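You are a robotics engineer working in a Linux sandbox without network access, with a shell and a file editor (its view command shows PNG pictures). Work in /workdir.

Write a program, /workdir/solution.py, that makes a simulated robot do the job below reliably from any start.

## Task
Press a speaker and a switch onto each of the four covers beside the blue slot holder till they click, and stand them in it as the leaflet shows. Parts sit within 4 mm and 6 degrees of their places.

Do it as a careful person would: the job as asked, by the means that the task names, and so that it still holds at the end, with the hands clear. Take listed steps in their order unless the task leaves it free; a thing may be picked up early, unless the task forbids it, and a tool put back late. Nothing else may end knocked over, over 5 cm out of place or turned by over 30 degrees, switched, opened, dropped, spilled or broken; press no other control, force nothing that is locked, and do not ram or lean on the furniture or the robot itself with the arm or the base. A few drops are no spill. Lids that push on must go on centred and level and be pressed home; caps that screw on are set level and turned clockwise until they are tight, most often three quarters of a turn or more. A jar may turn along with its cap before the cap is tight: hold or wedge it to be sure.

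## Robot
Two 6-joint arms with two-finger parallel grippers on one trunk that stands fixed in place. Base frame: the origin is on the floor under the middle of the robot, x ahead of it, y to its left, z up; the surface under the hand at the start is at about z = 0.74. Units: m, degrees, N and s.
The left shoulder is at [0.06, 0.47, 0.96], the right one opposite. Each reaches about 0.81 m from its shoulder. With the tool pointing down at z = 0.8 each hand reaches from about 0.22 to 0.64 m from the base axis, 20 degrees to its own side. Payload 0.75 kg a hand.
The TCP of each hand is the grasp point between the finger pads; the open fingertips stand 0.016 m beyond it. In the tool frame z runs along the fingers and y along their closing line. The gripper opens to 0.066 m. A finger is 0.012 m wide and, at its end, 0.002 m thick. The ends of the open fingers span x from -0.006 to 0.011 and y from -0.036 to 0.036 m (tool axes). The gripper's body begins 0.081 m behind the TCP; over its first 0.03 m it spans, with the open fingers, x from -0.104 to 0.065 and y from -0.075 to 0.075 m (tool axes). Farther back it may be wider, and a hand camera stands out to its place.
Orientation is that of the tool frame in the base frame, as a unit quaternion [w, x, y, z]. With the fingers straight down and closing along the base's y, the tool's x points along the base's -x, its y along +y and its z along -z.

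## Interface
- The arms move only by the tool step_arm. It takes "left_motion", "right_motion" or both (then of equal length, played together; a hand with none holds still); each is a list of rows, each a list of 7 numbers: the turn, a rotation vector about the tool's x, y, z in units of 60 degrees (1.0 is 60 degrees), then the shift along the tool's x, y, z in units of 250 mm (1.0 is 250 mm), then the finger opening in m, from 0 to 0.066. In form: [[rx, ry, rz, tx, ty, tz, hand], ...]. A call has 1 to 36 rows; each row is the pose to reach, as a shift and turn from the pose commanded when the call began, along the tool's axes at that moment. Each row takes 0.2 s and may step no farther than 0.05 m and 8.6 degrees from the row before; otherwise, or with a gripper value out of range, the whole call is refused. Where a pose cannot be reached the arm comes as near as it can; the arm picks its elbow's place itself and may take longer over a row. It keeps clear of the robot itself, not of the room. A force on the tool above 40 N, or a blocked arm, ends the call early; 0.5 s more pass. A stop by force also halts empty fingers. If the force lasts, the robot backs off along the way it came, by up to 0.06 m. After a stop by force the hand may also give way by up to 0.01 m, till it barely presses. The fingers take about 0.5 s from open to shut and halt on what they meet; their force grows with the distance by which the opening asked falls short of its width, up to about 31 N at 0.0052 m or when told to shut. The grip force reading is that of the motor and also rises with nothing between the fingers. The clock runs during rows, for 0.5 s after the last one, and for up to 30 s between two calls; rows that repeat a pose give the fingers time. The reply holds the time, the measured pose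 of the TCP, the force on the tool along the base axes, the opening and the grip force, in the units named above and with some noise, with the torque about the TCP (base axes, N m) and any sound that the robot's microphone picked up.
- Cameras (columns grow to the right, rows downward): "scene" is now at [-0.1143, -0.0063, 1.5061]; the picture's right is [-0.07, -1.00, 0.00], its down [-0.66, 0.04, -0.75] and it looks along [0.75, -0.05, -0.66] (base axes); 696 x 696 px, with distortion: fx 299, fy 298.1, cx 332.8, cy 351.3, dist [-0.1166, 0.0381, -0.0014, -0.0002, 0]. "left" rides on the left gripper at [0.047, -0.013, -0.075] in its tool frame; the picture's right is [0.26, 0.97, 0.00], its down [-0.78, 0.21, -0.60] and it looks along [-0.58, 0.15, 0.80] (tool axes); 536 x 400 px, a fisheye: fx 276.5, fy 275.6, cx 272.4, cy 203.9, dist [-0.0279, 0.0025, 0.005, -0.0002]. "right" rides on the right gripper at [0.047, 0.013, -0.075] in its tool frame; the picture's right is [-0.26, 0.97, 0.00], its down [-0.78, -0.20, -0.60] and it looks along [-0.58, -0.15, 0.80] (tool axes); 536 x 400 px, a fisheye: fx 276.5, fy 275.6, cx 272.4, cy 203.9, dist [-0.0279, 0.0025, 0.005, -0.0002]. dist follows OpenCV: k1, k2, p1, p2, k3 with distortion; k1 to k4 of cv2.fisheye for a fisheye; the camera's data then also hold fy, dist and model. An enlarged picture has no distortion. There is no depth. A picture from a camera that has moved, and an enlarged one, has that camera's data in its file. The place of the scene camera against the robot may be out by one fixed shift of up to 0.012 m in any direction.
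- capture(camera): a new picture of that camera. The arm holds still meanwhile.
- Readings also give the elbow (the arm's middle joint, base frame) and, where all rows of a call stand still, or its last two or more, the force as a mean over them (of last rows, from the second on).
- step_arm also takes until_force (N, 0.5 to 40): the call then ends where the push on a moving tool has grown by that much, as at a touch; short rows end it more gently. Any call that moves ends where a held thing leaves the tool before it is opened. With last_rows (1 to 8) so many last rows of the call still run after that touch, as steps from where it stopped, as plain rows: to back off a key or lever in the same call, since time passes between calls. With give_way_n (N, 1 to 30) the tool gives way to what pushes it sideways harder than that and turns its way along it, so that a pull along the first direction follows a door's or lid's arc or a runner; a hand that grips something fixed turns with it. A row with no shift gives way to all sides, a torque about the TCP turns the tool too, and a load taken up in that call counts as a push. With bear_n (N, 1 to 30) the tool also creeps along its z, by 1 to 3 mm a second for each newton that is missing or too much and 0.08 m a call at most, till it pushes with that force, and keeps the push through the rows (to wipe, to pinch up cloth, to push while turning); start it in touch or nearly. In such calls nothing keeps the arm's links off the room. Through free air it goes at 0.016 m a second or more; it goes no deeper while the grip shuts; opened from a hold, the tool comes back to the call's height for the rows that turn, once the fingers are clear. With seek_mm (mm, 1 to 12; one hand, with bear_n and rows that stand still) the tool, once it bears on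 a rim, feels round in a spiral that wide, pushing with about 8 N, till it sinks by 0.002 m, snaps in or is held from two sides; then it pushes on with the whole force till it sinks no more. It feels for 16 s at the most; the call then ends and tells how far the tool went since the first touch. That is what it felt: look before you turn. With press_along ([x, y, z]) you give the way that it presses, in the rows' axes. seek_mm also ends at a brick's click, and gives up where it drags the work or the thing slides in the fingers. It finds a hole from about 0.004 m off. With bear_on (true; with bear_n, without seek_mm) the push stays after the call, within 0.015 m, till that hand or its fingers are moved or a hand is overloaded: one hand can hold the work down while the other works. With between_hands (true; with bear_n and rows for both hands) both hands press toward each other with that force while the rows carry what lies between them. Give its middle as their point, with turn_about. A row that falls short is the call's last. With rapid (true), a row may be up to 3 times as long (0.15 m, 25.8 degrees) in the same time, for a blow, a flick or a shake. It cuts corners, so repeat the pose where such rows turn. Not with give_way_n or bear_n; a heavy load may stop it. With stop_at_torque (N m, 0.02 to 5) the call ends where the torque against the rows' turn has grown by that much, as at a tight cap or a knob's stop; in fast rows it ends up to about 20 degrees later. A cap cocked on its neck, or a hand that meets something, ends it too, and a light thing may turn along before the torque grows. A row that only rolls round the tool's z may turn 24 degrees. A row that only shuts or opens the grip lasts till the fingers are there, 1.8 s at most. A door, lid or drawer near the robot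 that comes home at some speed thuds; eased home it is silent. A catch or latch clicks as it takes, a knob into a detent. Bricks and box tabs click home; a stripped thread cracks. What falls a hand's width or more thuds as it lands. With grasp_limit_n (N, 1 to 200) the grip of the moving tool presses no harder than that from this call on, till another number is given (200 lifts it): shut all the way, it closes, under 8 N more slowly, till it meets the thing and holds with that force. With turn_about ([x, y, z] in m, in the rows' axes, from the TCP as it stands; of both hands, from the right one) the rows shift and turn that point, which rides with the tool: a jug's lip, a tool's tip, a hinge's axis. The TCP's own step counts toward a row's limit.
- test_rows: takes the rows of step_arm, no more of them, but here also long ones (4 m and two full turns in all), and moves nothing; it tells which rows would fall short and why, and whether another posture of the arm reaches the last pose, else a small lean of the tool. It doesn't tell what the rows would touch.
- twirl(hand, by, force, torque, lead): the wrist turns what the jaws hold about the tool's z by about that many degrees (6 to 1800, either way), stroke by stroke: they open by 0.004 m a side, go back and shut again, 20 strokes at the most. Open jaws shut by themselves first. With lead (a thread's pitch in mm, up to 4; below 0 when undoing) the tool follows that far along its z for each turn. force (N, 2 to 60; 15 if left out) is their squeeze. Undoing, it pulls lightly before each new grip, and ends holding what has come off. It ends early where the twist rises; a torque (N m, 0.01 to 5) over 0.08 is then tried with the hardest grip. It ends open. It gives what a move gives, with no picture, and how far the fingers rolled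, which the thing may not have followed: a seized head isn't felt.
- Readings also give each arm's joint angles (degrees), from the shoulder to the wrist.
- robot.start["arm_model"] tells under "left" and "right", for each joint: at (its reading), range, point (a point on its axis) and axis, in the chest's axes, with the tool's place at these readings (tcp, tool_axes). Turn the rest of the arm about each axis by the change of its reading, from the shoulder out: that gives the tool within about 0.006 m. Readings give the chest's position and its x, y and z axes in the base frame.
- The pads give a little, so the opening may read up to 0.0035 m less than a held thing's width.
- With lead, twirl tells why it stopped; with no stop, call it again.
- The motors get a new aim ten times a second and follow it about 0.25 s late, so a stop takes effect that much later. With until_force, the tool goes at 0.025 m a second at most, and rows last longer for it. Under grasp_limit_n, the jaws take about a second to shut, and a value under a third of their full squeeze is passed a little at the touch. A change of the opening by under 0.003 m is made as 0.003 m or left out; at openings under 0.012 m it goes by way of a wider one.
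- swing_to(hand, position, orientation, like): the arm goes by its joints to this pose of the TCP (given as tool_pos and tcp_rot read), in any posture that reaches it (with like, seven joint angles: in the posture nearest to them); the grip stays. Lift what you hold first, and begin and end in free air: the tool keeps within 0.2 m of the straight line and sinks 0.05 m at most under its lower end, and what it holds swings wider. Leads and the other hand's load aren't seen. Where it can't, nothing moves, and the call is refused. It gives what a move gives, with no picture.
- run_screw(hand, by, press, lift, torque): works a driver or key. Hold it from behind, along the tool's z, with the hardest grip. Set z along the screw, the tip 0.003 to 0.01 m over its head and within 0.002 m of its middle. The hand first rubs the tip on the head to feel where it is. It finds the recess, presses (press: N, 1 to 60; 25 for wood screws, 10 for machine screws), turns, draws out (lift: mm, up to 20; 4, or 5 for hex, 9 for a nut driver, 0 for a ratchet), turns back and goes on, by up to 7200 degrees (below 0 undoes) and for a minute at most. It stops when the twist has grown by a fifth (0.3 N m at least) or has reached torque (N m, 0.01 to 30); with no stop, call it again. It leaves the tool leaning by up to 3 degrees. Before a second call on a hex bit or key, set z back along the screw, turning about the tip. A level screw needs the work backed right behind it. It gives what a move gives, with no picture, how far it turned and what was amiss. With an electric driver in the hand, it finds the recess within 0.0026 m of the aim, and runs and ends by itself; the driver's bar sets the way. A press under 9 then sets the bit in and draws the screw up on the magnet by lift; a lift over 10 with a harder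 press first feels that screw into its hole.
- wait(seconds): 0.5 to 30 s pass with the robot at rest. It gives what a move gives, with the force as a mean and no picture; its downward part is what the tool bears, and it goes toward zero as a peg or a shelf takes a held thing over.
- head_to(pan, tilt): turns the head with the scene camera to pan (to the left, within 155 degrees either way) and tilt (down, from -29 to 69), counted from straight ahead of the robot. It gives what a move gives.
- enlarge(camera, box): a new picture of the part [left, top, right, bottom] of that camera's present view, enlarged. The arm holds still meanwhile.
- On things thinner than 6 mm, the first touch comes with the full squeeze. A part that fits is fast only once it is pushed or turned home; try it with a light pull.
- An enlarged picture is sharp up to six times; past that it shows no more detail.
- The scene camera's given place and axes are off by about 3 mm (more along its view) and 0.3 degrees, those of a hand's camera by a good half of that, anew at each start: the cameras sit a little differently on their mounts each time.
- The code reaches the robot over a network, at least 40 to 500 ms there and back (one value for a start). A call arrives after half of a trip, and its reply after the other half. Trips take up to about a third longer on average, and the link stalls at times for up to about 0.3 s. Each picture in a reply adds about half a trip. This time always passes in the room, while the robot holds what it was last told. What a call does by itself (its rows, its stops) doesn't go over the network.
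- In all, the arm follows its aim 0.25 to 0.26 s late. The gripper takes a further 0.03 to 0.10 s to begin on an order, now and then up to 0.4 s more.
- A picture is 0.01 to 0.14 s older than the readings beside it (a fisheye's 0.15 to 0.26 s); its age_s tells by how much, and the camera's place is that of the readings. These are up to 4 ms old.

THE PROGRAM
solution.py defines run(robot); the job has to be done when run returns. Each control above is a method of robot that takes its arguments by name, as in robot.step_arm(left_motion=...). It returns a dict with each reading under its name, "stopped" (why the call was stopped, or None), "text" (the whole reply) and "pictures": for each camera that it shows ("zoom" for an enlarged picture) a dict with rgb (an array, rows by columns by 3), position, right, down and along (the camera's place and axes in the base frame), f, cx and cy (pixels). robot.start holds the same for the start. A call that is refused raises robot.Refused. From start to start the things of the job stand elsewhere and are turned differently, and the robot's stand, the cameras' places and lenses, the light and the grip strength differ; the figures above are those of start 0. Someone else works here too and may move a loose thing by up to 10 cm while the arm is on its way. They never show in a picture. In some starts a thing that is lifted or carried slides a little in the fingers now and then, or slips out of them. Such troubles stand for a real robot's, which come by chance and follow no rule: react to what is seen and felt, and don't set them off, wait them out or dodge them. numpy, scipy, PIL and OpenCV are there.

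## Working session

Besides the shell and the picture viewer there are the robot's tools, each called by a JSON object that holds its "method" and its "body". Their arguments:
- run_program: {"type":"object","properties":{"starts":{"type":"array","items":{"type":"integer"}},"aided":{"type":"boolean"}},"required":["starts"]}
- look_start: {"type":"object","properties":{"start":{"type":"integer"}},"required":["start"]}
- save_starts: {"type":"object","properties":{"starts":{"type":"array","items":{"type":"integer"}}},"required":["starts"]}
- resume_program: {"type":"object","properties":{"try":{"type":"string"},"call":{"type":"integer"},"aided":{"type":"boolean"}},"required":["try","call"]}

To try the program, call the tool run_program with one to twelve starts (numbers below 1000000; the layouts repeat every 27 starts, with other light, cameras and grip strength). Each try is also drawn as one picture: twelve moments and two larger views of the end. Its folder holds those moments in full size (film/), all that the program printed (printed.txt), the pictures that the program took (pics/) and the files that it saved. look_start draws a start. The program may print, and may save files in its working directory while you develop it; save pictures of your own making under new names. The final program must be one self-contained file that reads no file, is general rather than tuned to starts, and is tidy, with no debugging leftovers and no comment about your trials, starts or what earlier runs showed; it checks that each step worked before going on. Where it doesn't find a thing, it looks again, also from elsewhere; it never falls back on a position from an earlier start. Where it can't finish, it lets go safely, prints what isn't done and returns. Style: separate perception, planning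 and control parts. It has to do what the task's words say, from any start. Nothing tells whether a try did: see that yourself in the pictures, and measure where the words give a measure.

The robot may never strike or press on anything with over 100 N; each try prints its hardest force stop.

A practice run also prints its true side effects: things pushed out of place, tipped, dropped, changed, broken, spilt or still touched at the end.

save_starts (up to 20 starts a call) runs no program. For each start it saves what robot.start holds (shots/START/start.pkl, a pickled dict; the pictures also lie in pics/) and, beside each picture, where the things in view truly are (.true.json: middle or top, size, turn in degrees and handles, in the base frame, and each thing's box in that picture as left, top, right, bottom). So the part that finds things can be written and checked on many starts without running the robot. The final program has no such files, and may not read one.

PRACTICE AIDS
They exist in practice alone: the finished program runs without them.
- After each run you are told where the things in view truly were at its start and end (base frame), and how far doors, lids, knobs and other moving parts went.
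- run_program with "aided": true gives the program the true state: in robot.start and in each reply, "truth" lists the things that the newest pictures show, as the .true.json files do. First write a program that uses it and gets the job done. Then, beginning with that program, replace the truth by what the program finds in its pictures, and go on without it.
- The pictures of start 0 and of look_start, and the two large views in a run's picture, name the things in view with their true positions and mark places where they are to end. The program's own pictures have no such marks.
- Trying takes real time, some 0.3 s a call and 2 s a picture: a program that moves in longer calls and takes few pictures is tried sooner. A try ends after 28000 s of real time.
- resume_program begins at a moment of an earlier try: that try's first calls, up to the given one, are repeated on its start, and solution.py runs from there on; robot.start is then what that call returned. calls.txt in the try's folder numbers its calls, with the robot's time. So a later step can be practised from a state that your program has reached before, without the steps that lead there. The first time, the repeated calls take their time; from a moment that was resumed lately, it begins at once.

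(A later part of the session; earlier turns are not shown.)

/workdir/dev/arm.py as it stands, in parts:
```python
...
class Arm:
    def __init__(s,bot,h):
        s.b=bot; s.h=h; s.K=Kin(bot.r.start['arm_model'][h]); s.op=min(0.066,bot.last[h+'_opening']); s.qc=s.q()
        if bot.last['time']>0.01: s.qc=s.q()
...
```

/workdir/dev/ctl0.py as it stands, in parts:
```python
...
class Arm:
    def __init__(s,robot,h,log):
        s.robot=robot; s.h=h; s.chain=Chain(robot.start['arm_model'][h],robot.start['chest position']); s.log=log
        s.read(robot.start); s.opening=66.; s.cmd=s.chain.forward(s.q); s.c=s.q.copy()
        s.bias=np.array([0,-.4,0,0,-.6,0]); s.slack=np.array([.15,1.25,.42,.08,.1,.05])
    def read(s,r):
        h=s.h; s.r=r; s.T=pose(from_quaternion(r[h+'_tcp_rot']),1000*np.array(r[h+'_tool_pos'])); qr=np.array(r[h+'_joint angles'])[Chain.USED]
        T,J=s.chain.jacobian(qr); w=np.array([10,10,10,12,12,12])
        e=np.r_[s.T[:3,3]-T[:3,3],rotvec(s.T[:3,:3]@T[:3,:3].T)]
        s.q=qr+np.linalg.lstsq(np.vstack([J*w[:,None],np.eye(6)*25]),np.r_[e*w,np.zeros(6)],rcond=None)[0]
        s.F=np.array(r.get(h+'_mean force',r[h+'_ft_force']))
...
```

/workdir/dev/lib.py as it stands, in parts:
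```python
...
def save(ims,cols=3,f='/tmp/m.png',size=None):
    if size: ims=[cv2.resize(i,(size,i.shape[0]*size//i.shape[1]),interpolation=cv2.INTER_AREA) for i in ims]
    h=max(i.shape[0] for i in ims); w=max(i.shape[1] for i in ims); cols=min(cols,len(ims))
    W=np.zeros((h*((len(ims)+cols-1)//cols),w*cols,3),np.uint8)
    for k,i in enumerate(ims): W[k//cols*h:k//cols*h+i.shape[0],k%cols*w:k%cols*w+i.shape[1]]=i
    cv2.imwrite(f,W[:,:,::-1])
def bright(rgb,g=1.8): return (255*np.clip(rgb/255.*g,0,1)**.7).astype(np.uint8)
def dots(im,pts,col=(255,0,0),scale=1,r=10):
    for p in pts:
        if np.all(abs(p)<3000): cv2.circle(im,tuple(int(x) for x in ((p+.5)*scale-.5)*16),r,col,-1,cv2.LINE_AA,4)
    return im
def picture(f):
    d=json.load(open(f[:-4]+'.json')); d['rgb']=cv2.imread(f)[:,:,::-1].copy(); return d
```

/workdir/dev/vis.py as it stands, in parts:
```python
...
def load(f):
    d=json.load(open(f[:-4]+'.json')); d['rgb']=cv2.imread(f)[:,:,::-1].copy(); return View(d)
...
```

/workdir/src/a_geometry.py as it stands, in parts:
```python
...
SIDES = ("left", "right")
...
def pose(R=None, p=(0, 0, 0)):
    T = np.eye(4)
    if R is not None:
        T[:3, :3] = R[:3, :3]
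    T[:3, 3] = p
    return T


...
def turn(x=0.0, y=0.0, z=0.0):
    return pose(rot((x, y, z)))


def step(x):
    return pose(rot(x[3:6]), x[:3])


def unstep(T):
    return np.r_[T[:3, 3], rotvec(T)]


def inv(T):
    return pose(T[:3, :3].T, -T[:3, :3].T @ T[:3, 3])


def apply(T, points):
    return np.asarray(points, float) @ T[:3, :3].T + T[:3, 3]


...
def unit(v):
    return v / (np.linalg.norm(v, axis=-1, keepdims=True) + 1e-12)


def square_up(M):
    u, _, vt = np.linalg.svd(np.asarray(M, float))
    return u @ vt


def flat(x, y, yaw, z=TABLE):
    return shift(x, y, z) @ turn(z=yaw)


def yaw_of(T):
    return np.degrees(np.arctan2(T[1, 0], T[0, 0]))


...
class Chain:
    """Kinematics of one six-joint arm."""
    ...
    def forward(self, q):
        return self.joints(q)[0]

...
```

View /tmp/m.png

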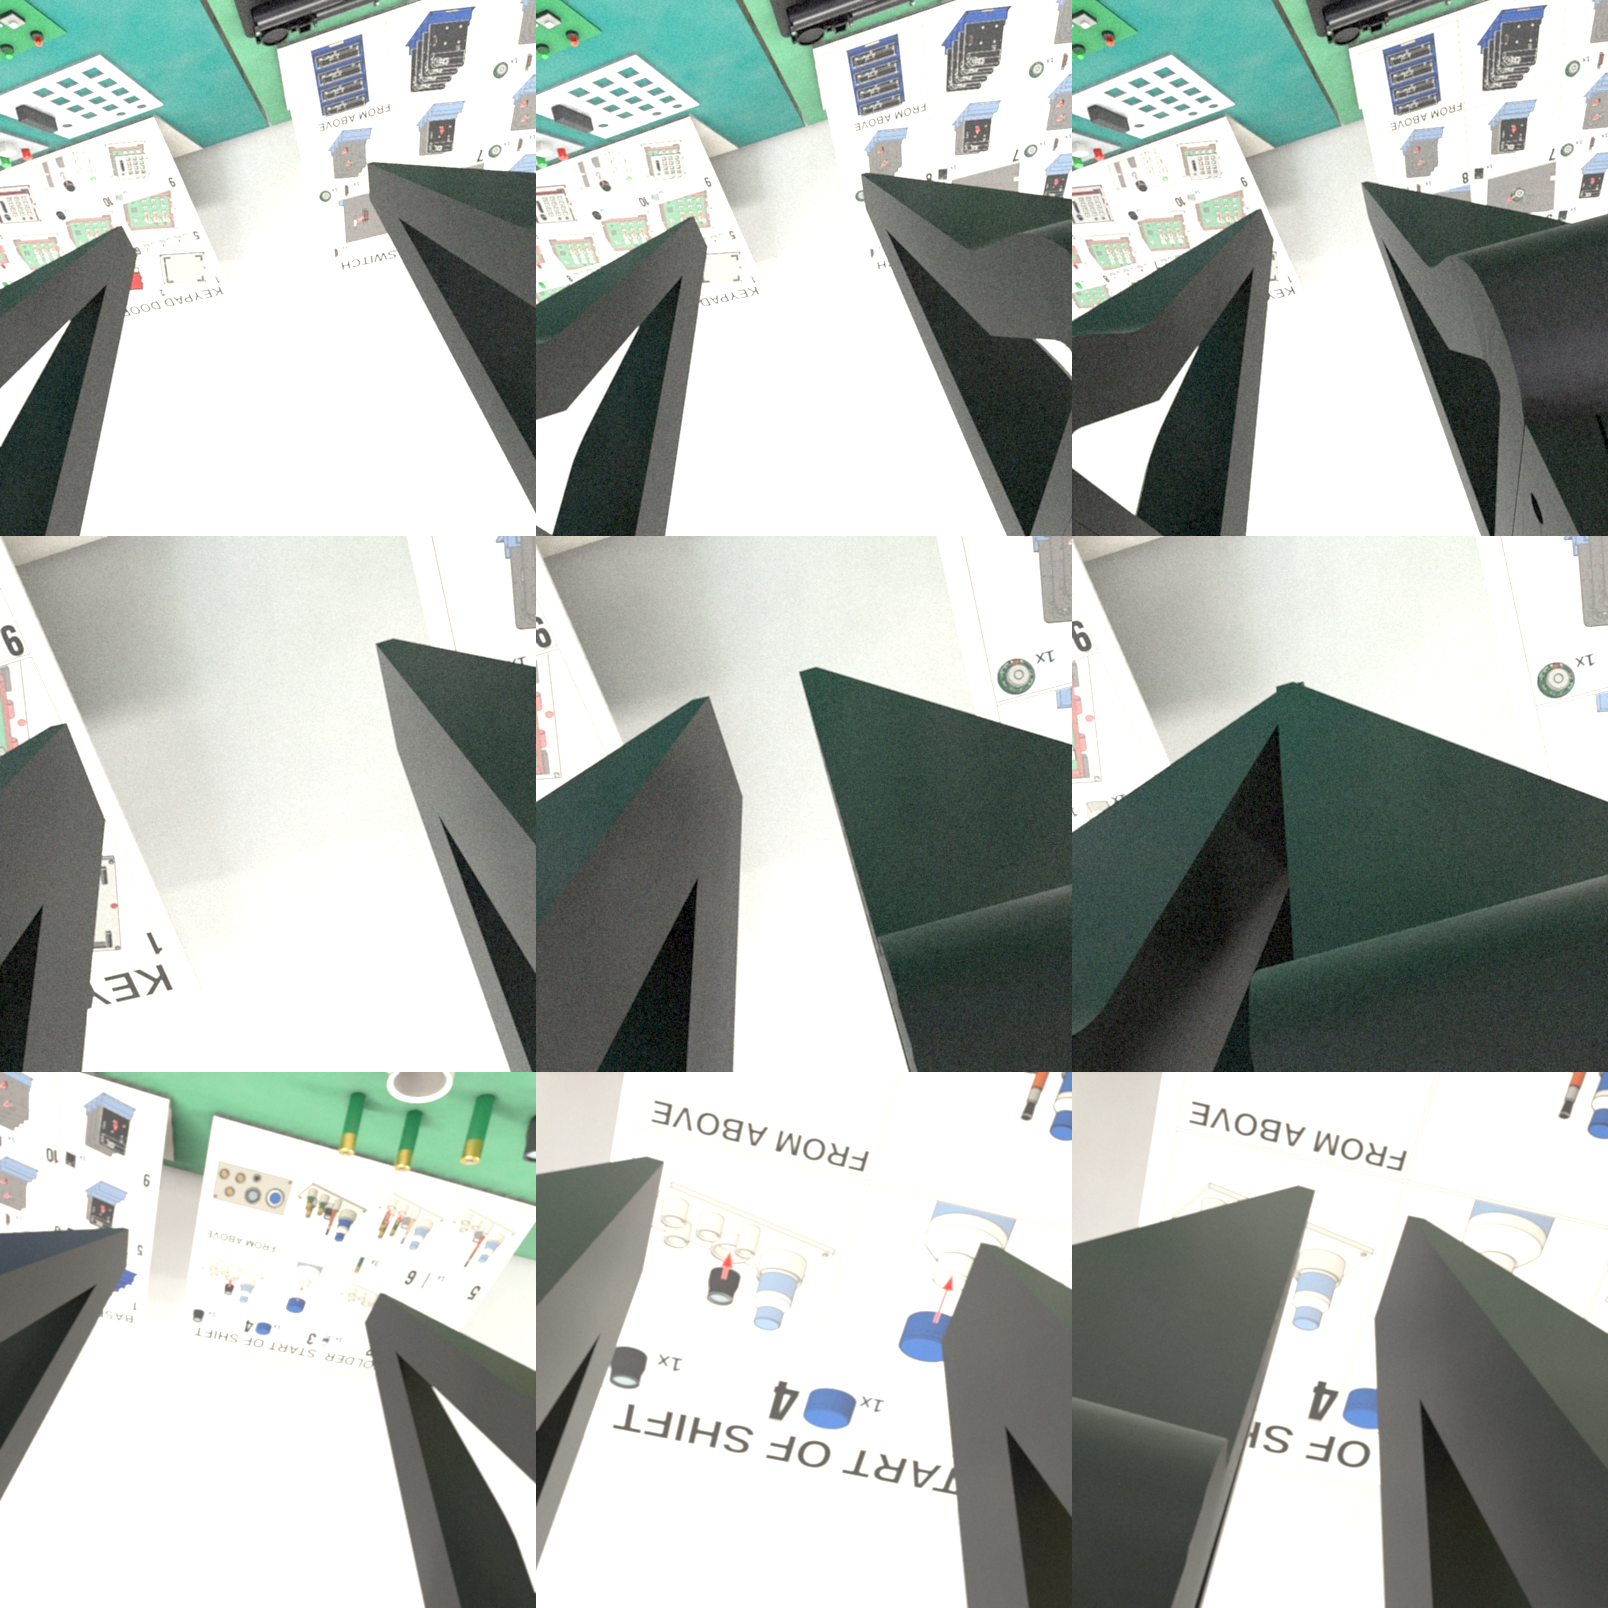

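```bash
cd /workdir; cat > src/b_vision.py <<'E'

# ======================================================================================
# Perception, part 1: cameras and the fitting of edge models to pictures.
# ======================================================================================

class View:
    """A picture with its lens and the pose T of its camera."""

    def __init__(self, data):
        self.rgb = np.asarray(data["rgb"], np.float32)[..., :3]
        self.f = np.array([data["f"], data.get("fy", data["f"])], float)
        self.c = np.array([data["cx"], data["cy"]], float) - 0.5
        self.lens = data.get("model")
        self.dist = np.array(data.get("dist", []), float)
        axes = square_up(np.array([data["right"], data["down"], data["along"]]).T)
        self.T = pose(axes, 1000 * np.array(data["position"], float))
        self.screens = []

    @property
    def eye(self):
        return self.T[:3, 3]

    def pixels(self, points):
        X = apply(inv(self.T), points)
        if self.lens == "fisheye":
            r = np.hypot(X[..., 0], X[..., 1]) + 1e-9
            t = np.arctan2(r, X[..., 2])
            xy = X[..., :2] * (t * np.polyval(np.r_[self.dist[::-1], 1], t * t) / r)[..., None]
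        else:
            xy = X[..., :2] / np.maximum(X[..., 2:], 0.1)
            if self.dist.any():
                k1, k2, p1, p2, k3 = self.dist
                x, y = xy[..., 0], xy[..., 1]
                r2 = x * x + y * y
                g = 1 + r2 * (k1 + r2 * (k2 + r2 * k3))
                xy = np.stack([x * g + 2 * p1 * x * y + p2 * (r2 + 2 * x * x),
                               y * g + p1 * (r2 + 2 * y * y) + 2 * p2 * x * y], -1)
        return xy * self.f + self.c

    def rays(self, pixels):
        """Directions through the pixels of a picture without distortion."""
        xy = (np.asarray(pixels, float) - self.c) / self.f
        return unit(np.concatenate([xy, np.ones_like(xy[..., :1])], -1)) @ self.T[:3, :3].T

    def on_level(self, pixels, z):
        rays = self.rays(pixels)
        return self.eye + rays * (z - self.eye[2]) / rays[..., 2:]

    def shows(self, points, border=3):
        """Which points lie in the picture with none of the screens before them."""
        uv = self.pixels(points)
        seen = ((uv > border) & (uv < np.array(self.rgb.shape[1::-1]) - 1 - border)).all(-1)
        seen &= apply(inv(self.T), points)[..., 2] > 5
        for screen in self.screens:
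            seen &= ~screen.hides(self.eye, points)
        return seen

    def colours(self, pixels):
        return np.stack([sample(self.rgb[..., k], pixels) for k in range(3)], -1)

    def rectified(self, T, xs, ys):
        """The picture as it lies on the xy plane of the pose T."""
        grid = np.stack(np.broadcast_arrays(xs[None, :], ys[:, None], 0.0), -1)
        uv = self.pixels(apply(T, grid)).astype(np.float32)
        return cv2.remap(self.rgb, uv[..., 0], uv[..., 1], cv2.INTER_LINEAR)


def sample(image, pixels):
    return map_coordinates(image, [pixels[..., 1], pixels[..., 0]], order=1, mode="nearest")


class Solid:
    """A convex body: all points with normals . point <= offsets."""

    def __init__(self, normals, offsets):
        self.normals, self.offsets = np.asarray(normals, float), np.asarray(offsets, float)

    @staticmethod
    def box(low, high):
        return Solid(np.vstack([np.eye(3), -np.eye(3)]), np.r_[high, -np.asarray(low, float)])

    @staticmethod
    def disc(centre, radius, z0, z1):
        normals = circle((0, 0, 0), 1.0, 16)[0]
        return Solid(np.vstack([normals, [0, 0, 1], [0, 0, -1]]), np.r_[normals[:, :2] @ centre + radius, z1, -z0])

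    def placed(self, T):
        normals = self.normals @ T[:3, :3].T
        return Solid(normals, self.offsets + normals @ T[:3, 3])

    def grown(self, by):
        return Solid(self.normals, self.offsets + by * np.linalg.norm(self.normals, axis=1))

    def distance(self, points):
        return ((points @ self.normals.T - self.offsets) / np.linalg.norm(self.normals, axis=1)).max(-1)

    def span(self, eye, directions):
        """Where the rays enter and leave the body, in lengths of their directions."""
        speed = directions @ self.normals.T
        t = (self.offsets - self.normals @ eye) / np.where(np.abs(speed) < 1e-9, 1e-9, speed)
        return np.where(speed <= -1e-9, t, 0).max(-1), np.where(speed > -1e-9, t, 1e9).min(-1)

    def hides(self, eye, points):
        enter, leave = self.span(eye, points - eye)
        return enter < np.minimum(leave, 1)


def segment(a, b, spacing):
    a, b = np.asarray(a, float), np.asarray(b, float)
    n = max(1, round(np.linalg.norm(b - a) / spacing))
    return a + (b - a) * ((np.arange(n) + 0.5) / n)[:, None], np.tile(unit(b - a), (n, 1))


def circle(centre, radius, n, start=0.0, end=360.0):
    a = np.radians(start + (end - start) * (np.arange(n) + 0.5) / n)
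    return (centre + radius * np.c_[np.cos(a), np.sin(a), 0 * a],
            np.c_[-np.sin(a), np.cos(a), 0 * a] * np.sign(end - start))


def join(parts):
    return tuple(np.vstack(column) for column in zip(*parts))


def greenness(rgb):
    return rgb[..., 1:2] - rgb[..., 0:1]


def brightness(rgb):
    return rgb.mean(-1, keepdims=True)


def colour(rgb):
    return rgb / np.sqrt(3)


def find_edges(view, points, tangents, reach, channel=colour, polarity=0, least=4.0):
    """Looks across each model edge for the strongest step in the picture.

    Polarity +1 asks for a rise toward the outside of an outline that runs anticlockwise.
    Gives the pixels found, the directions across the edges, and the steps (0 where none).
    """
    uv = view.pixels(points)
    along = unit(view.pixels(points + 0.05 * tangents) - uv)
    across = np.c_[-along[:, 1], along[:, 0]]
    offsets = np.arange(-reach - 3, reach + 3.01, 0.5)
    lines = uv[:, None] + offsets[:, None] * across[:, None]
    profile = channel(np.mean([view.colours(lines + s * along[:, None]) for s in (-1.3, 0, 1.3)], 0))
    slope = 2 * gaussian_filter1d(profile, 2, axis=1, order=1, mode="nearest")
    slope = polarity * slope[..., 0] if polarity else np.linalg.norm(slope, axis=-1)
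    peaks = (slope[:, 6:-6] >= slope[:, 5:-7]) & (slope[:, 6:-6] >= slope[:, 7:-5])
    merit = np.sqrt(np.maximum(slope[:, 6:-6], 0)) * peaks * (1 - 0.6 * (offsets[6:-6] / reach) ** 2)
    rows, best = np.arange(len(uv)), merit.argmax(1) + 6
    a, b, c = (slope[rows, best + k] for k in (-1, 0, 1))
    found = offsets[best] + 0.25 * np.clip((a - c) / np.minimum(a - 2 * b + c, -1e-9), -1, 1)
    return uv + found[:, None] * across, across, b * (merit.max(1) > 0) * (b > least)


class Matches:
    """Edges of a model at the pose T, matched to one view.

    A model is a function of the eye's place that gives groups of
    (points, tangents, channel, polarity, least step), all in the model's frame.
    """

    def __init__(self, view, model, T, reach):
        self.view, self.looked = view, 0
        found = [(np.zeros((0, 3)), np.zeros((0, 2)), np.zeros((0, 2)))]
        for points, tangents, *how in model(apply(inv(T), view.eye)):
            seen = view.shows(apply(T, points))
            if seen.any():
                pixels, across, steps = find_edges(view, apply(T, points[seen]), tangents[seen] @ T[:3, :3].T,
                                                   reach, *how)
                found.append((points[seen][steps > 0], pixels[steps > 0], across[steps > 0]))
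                self.looked += seen.sum()
        self.points, self.pixels, self.across = join(found)

    def errors(self, T):
        return ((self.view.pixels(apply(T, self.points)) - self.pixels) * self.across).sum(1)


class Fit:
    """The pose T that brings a model's edges onto those in the views.

    `slack` tells how far the pose may lie from the guess, in mm along and degrees about the
    model's axes; `reaches` are the widths of the searches, in pixels.
    """

    def __init__(self, views, model, guess, slack, reaches, close=0.7):
        slack = np.asarray(slack, float)
        x = np.zeros(6)
        for reach in reaches:
            matches = [Matches(view, model, guess @ step(x * slack), reach) for view in views]

            def errors(x):
                T = guess @ step(x * slack)
                return np.concatenate([m.errors(T) for m in matches])

            scale = max(0.3, reach / 5)
            for _ in range(5):
                e = errors(x)
                J = np.stack([(errors(x + 1e-3 * d) - e) * 1e3 for d in np.eye(6)], 1)
                weights = 1 / (scale ** 2 + e ** 2) / 4
                normal = J.T @ (J * weights[:, None]) + np.eye(6)
                x = x - np.linalg.solve(normal, J.T @ (e * weights) + x)
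        self.T = guess @ step(x * slack)
        self.matches = matches
        self.hits = int((np.abs(errors(x)) < close).sum())
        self.share = self.hits / max(1, sum(m.looked for m in matches))
        self.doubt = np.sqrt(np.diag(np.linalg.inv(normal))) * slack

E
cat > src/c_models.py <<'E'

# ======================================================================================
# Perception, part 2: the shapes of the things.
# ======================================================================================

# Cover: origin under the middle of the plate, y toward the battery end, z toward the parts.
COVER_HALF = np.array([62.5, 75.0])
PLATE = 1.8
COVER_BLOCKS = [Solid.box((-58, 29, 0), (53, 48, 18.5)), Solid.box((-58, 48, 0), (54, 69.5, 18.5))]


def rounded_outline(half, radius, spacing):
    parts = []
    for k, corner in enumerate([(1, 1), (-1, 1), (-1, -1), (1, -1)]):
        centre, out = np.r_[(half - radius) * corner, 0], turn(z=90 * k)[:3, 1]
        following = np.r_[(half - radius) * (-corner[1], corner[0]), 0]
        parts += [circle(centre, radius, 2, 90 * k, 90 * k + 90),
                  segment(centre + radius * out, following + radius * out, spacing)]
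    return join(parts)


def window(centre, half, spacing):
    corners = [np.r_[centre + np.array(half) * c, 0] for c in [(1, 1), (1, -1), (-1, -1), (-1, 1)]]
    return join([segment(0.85 * a + 0.15 * b, 0.15 * a + 0.85 * b, spacing)
                 for a, b in zip(corners, corners[1:] + corners[:1])])


COVER_OUTLINE = join([rounded_outline(COVER_HALF, 9.0, 3.0),
                      window((45.1, -7.9), (2.1, 5.4), 2.0), window((-36.1, 20.9), (4.3, 3.4), 2.0)])


def lying_cover(eye):
    points, tangents = COVER_OUTLINE[0] + (0, 0, PLATE), COVER_OUTLINE[1]
    seen = ~np.any([block.hides(eye, points) for block in COVER_BLOCKS], 0)
    return [(points[seen], tangents[seen], greenness, 1, 3.0)]

E
cat > dev/cal3.py <<'E'
exec(open('dev/lib.py').read())
COV=[(399,-56,-87),(402,-232,-159),(603,-55,-84),(626,-212,-93)]
def group(covs):
    def model(eye):
        G=[]
        for T in covs:
            P,Tn,*how=lying_cover(apply(inv(T),eye))[0]; G.append((apply(T,P),Tn@T[:3,:3].T))
        return [(*join(G),*how)]
    return model
def coarse(v,model):
    P,Tn=model(v.eye)[0][:2]; P=P[::2];Tn=Tn[::2]; N=np.c_[Tn[:,1],-Tn[:,0],Tn[:,2]]*5; g=np.clip(cv2.GaussianBlur(greenness(v.rgb)[...,0],(0,0),2),0,20); T0=v.T; best=(-1e9,)
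    for r in itertools.product(np.arange(-6,6.1,1.5),repeat=3):
        v.T=T0@turn(*r); s=(sample(g,v.pixels(P+N))-sample(g,v.pixels(P-N))).sum()
        if s>best[0]: best=(s,v.T)
    v.T=best[1]
out={}
for run in('008_start0','008_start27'):
    am,log=pickle.load(open('runs/%s/log.pkl'%run,'rb')); S=[l for l in log if l['tag']=='go' and 'pics' in l]; covs=[flat(*c) for c in COV]
    for l in S:
        l['v']=[View(p) for p in l['pics']]; l['Tv']=l['v'][0].T; v=l['v'][0]; coarse(v,group(covs))
        F=Fit([v],group(covs),np.eye(4),[50]*3+[5]*3,(10,8,5,3,2)); v.T=inv(F.T)@v.T; l['v'][1].T=v.T.copy()
    for it in range(3):
        M=[[(k,j,c,Matches(v,lying_cover,T,2)) for c,T in enumerate(covs)] for k,l in enumerate(S) for j,v in enumerate(l['v'])]
        def f(x):
            cs=[T@flat(*x[3*c:3*c+3],0) for c,T in enumerate(covs)]; R=[np.array([[*T[:2,3],yaw_of(T)] for T in cs]).ravel()-np.ravel(COV)]
            for ms in M:
                k,j=ms[0][:2]; v=ms[0][3].view; D=v.T@step(x[12+12*k+6*j:18+12*k+6*j])@inv(v.T)
                R+=[m.errors(D@cs[c]) for _,_,c,m in ms]
            return np.concatenate(R)
        x=np.zeros(12+12*len(S)); 
        from scipy.sparse import lil_matrix
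        n=[sum(len(m.points) for *_,m in ms) for ms in M]; sp=lil_matrix((12+sum(n),len(x))); sp[:,:12]=1; o=12
        for i,a in enumerate(n): sp[o:o+a,12+6*i:18+6*i]=1; o+=a
        from scipy.optimize._numdiff import approx_derivative
        for _ in range(3):
            e=f(x); J=approx_derivative(f,x,method='2-point',abs_step=1e-4,sparsity=sp).toarray(); w=1/(.09+e*e); x-=np.linalg.solve(J.T@(J*w[:,None])+1e-3*np.eye(len(x)),J.T@(e*w))
        covs=[T@flat(*x[3*c:3*c+3],0) for c,T in enumerate(covs)]
        for k,l in enumerate(S):
            for j,v in enumerate(l['v']): v.T=v.T@inv(step(x[12+12*k+6*j:18+12*k+6*j]))
    for k,l in enumerate(S): print(l['h'],n[2*k:2*k+2],unstep(inv(l['v'][1].T)@l['v'][0].T))
    out[run]=(am,[dict(h=l['h'],q=l['q'],T=[v.T for v in l['v']],Tv=l['Tv'],Tr=l['T']) for l in S])
pickle.dump(out,open('dev/cal3.pkl','wb'))
E
time python3 dev/cal3.py
```

```text
right [516, 393] [ 0.68  0.27 -0.21  0.07 -0.17  0.02]
right [409, 306] [ 0.13  0.41 -0.45  0.06 -0.    0.13]
right [262, 197] [ 0.21 -0.62 -0.14 -0.18 -0.04  0.02]
right [168, 75] [ 0.66  1.38  0.08  0.4  -0.14 -0.01]
right [308, 179] [ 0.21  0.5  -0.03  0.13 -0.01  0.09]
right [253, 159] [ 0.76  0.02 -0.03  0.02 -0.18 -0.08]
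right [461, 444] [-0.17 -0.15 -0.44 -0.08  0.04  0.04]
right [348, 241] [-0.03 -0.35 -0.45 -0.13  0.03  0.07]
right [232, 141] [ 1.91 -0.39 -0.56 -0.17 -0.53 -0.07]
left [413, 271] [ 0.3  -0.18  0.35 -0.07 -0.03 -0.04]
left [412, 362] [-0.04  0.13 -0.49  0.03  0.05 -0.07]
left [341, 167] [ 0.63  0.59 -0.26  0.14 -0.09 -0.1 ]
left [372, 376] [-0.33 -0.2  -0.31 -0.08  0.25 -0.3 ]
left [144, 78] [-18.48   7.09  -5.56   0.84   4.29   3.2 ]
left [295, 163] [ 1.35  0.2  -0.89 -0.05 -0.26 -0.16]
left [268, 131] [ 0.02  2.11 -1.23  0.56  0.12  0.2 ]
left [459, 465] [ 0.06 -0.53 -1.13 -0.05  0.1  -0.19]
right [510, 407] [ 0.63  0.43 -0.25  0.08 -0.12 -0.07]
right [404, 300] [ 0.13  0.29 -0.53  0.05  0.03  0.12]
right [253, 187] [ 1.37  0.1  -0.5  -0.04 -0.32 -0.08]
right [164, 70] [ 0.42  0.39 -0.56  0.03 -0.14  0.02]
right [300, 182] [ 0.21  0.68 -0.04  0.17 -0.01  0.  ]
right [245, 154] [ 0.86 -0.47 -0.29 -0.11 -0.17  0.06]
right [456, 435] [ 0.22 -0.07 -0.47 -0.07 -0.04  0.01]
right [327, 236] [ 0.05 -0.19 -0.45 -0.1   0.03  0.03]
right [244, 137] [ 1.93 -0.25 -0.42 -0.16 -0.45 -0.12]
left [414, 277] [ 0.16 -0.01  0.1  -0.02  0.05 -0.08]
left [418, 365] [ 0.05  0.   -0.49  0.07  0.28 -0.23]
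left [338, 186] [ 0.4   0.85 -0.46  0.17  0.02 -0.07]
left [378, 378] [-0.5  -0.19 -0.23 -0.09  0.13 -0.08]
left [176, 84] [-1.47  0.15 -1.76 -0.28  0.36  0.31]
left [295, 161] [ 1.34  0.25 -0.84 -0.06 -0.25 -0.11]
left [248, 120] [ 0.53  0.73 -0.48  0.15 -0.06 -0.01]
left [461, 463] [-0.07 -0.26 -0.82 -0.09  0.1   0.01]
real	0m6.830s
user	0m8.544s
sys	0m0.307s
```

```bash
cd /workdir; cat > dev/cal4.py <<'E'
exec(open('dev/lib.py').read())
out=pickle.load(open('dev/cal3.pkl','rb')); res={}
for h in SIDES:
    D=[(Chain(am[h],[0,0,.96]),[s for s in S if s['h']==h]) for am,S in out.values()]
    M0=[np.mean([inv(s['Tr'])@s['Tv'] for s in S],0) for K,S in D]; M0=[pose(square_up(M[:3,:3]),M[:3,3]) for M in M0]; print(M0[0].round(4).tolist())
    def f(x):
        return np.array([unstep(inv(s['T'][0])@step(x[6:12])@K.forward(s['q']+x[:6])@step(x[12+6*k:18+6*k])@M0[k])*[1,1,1,4,4,4] for k,(K,S) in enumerate(D) for s in S])
    x=least_squares(lambda x:np.r_[f(x).ravel(),x/np.r_[[3]*6,[10]*3,[1]*3,[3]*3,[.2]*3,[3]*3,[.2]*3]*.6],np.zeros(24),loss='soft_l1').x
    print(h,x[:6],x[6:12],x[12:18],x[18:],np.median(abs(f(x)),0))
    for k,run in enumerate(out): res[run,h]=step(x[12+6*k:18+6*k])@M0[k]
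# fingers
G0=dict(x1=6,x2=-6,z=16,g=0,t=1.4,dz=0,ax=.3,ay=.4,bx=-.3,by=.1,cx=.3,cy=.1); names=list(G0)
def finger(g,o,s):
    g=dict(zip(names,g)); y=o/2+g['g']; P1=np.array([g['x1'],y,g['z']]); P2=np.array([g['x2'],y,g['z']]); P0=P1+[0,g['t'],g['dz']]
    L=[(P0,np.array([g['ax'],g['ay'],-1]),np.arange(1,30,1.)),(P1,P2-P1,np.linspace(.1,.9,12)),(P2,np.array([g['bx'],g['by'],-1]),np.arange(1,40,1.5)),(P1,P0-P1,np.array([.3,.5,.7]))]
    P=np.vstack([p+t[:,None]*d for p,d,t in L])*[1,s,1]; Tn=np.vstack([np.tile(unit(d)*sg,(len(t),1)) for (p,d,t),sg in zip(L,(-1,1,1,-1))])*[1,s,1]*s
    return P,Tn
V=[]
for i,run in enumerate(out):
    am,log=pickle.load(open('runs/%s/log.pkl'%run,'rb'))
    for l in log:
        if l['tag']=='play' and 'pics' in l and l['r'][l['h']+'_opening']>.02:
            for p in l['pics']: V.append((View(p),(run,l['h']),l['r'][l['h']+'_opening']*1000))
keys=list(res); g=np.array([G0[k] for k in names],float); X=np.zeros((4,6))
def cam(key,X): return step(X[keys.index(key)])@res[key]
for reach in (16,16,12,8,5,3,2,2):
    E=[]
    for v,key,o in V:
        v.T=cam(key,X)
        for s in(1,-1):
            P,Tn=finger(g,o,s); ok=v.shows(P); e,n,b=find_edges(v,P,Tn,reach*(2 if v.f[0]>1000 else 1),brightness,POL:=1,12); E.append((v,key,o,s,e,n,ok&(b>0)))
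    def f(x):
        R=[]
        for v,key,o,s,e,n,ok in E:
            v.T=cam(key,x[12:].reshape(4,6)); R.append(((v.pixels(finger(x[:12],o,s)[0][ok])-e[ok])*n[ok]).sum(1))
        return np.concatenate(R)
    w=1/np.tile([.5,.5,1,.15,.15,.15],4)
    x=np.r_[g,X.ravel()]
    for _ in range(6):
        e=f(x); J=np.stack([(f(x+1e-4*d)-e)*1e4 for d in np.eye(36)],1); ww=1/((reach/4)**2+e*e)/10; Pp=np.r_[np.ones(12)*.1,w*w]; x0=np.r_[g,np.zeros(24)]
        x-=np.linalg.solve(J.T@(J*ww[:,None])+np.diag(Pp),J.T@(e*ww)+Pp*(x-x0))
    g=x[:12]; X=x[12:].reshape(4,6); print(reach,len(e),np.median(abs(e)).round(2),g)
print(dict(zip(names,g.round(3)))); print(X)
ims=[]
for v,key,o in [V[i] for i in(0,2,5,6,10,11)]:
    v.T=cam(key,X); im=bright(v.rgb,1.3)
    for s in(1,-1): dots(im,v.pixels(finger(g,o,s)[0]))
    ims.append(im)
save(ims)
E
time python3 dev/cal4.py
```

```text
[[0.2556, -0.7758, -0.5768, 47.3507], [0.9668, 0.2055, 0.1521, -12.8076], [0.0005, -0.5966, 0.8026, -74.7666], [0.0, 0.0, 0.0, 1.0]]
left [ 0.04 -0.28  0.38 -0.73  1.27 -0.1 ] [-0.21  0.37  2.    0.12  0.23  0.02] [-1.73  0.38  2.   -0.    0.13 -0.01] [-0.95  0.86 -0.03 -0.05  0.    0.01] [0.23 0.2  0.31 0.2  0.26 0.11]
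[[-0.2556, -0.7758, -0.5768, 47.4076], [0.9668, -0.2046, -0.1532, 12.5644], [0.0008, -0.5968, 0.8024, -75.7404], [0.0, 0.0, 0.0, 1.0]]
right [-0.56 -0.75 -0.21  2.64  2.07  0.39] [-3.49  2.34 -0.37  0.19  0.69 -0.32] [ 0.22  1.32 -0.6  -0.19  0.12  0.07] [-1.67 -2.31 -0.09  0.15 -0.2  -0.07] [0.3  0.47 0.17 0.36 0.26 0.12]
16 2126 0.34 [ 8.37 -2.14 15.68 -0.02  1.69  0.09  0.19  0.49 -0.34  0.1   0.3   0.1 ]
16 2125 0.33 [ 8.41 -1.66 15.76 -0.1   1.64  0.08  0.18  0.48 -0.35  0.1   0.3   0.1 ]
12 2123 0.27 [ 8.43 -1.61 15.7  -0.1   1.62  0.15  0.19  0.48 -0.35  0.1   0.3   0.1 ]
8 2118 0.22 [ 8.4  -1.6  15.7  -0.1   1.61  0.22  0.19  0.47 -0.35  0.1   0.3   0.1 ]
5 2117 0.19 [ 8.37 -1.59 15.69 -0.09  1.61  0.31  0.19  0.47 -0.35  0.1   0.3   0.1 ]
3 2108 0.18 [ 8.33 -1.58 15.68 -0.1   1.6   0.42  0.19  0.46 -0.35  0.1   0.3   0.1 ]
2 2107 0.16 [ 8.3  -1.56 15.64 -0.1   1.54  0.57  0.19  0.46 -0.35  0.1   0.3   0.1 ]
2 2109 0.16 [ 8.27 -1.56 15.64 -0.1   1.51  0.69  0.19  0.46 -0.35  0.1   0.3   0.1 ]
{'x1': np.float64(8.268), 'x2': np.float64(-1.561), 'z': np.float64(15.635), 'g': np.float64(-0.102), 't': np.float64(1.51), 'dz': np.float64(0.686), 'ax': np.float64(0.193), 'ay': np.float64(0.457), 'bx': np.float64(-0.352), 'by': np.float64(0.098), 'cx': np.float64(0.3), 'cy': np.float64(0.1)}
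[[ 0.04 -0.3  -1.12 -0.01  0.02 -0.06]
 [ 0.1  -0.33 -1.06  0.01  0.01 -0.04]
 [-0.07 -0.23  1.23 -0.03 -0.02  0.11]
 [-0.07 -0.33  0.95  0.03  0.    0.1 ]]
real	0m8.238s
user	0m13.278s
sys	0m0.080s
```

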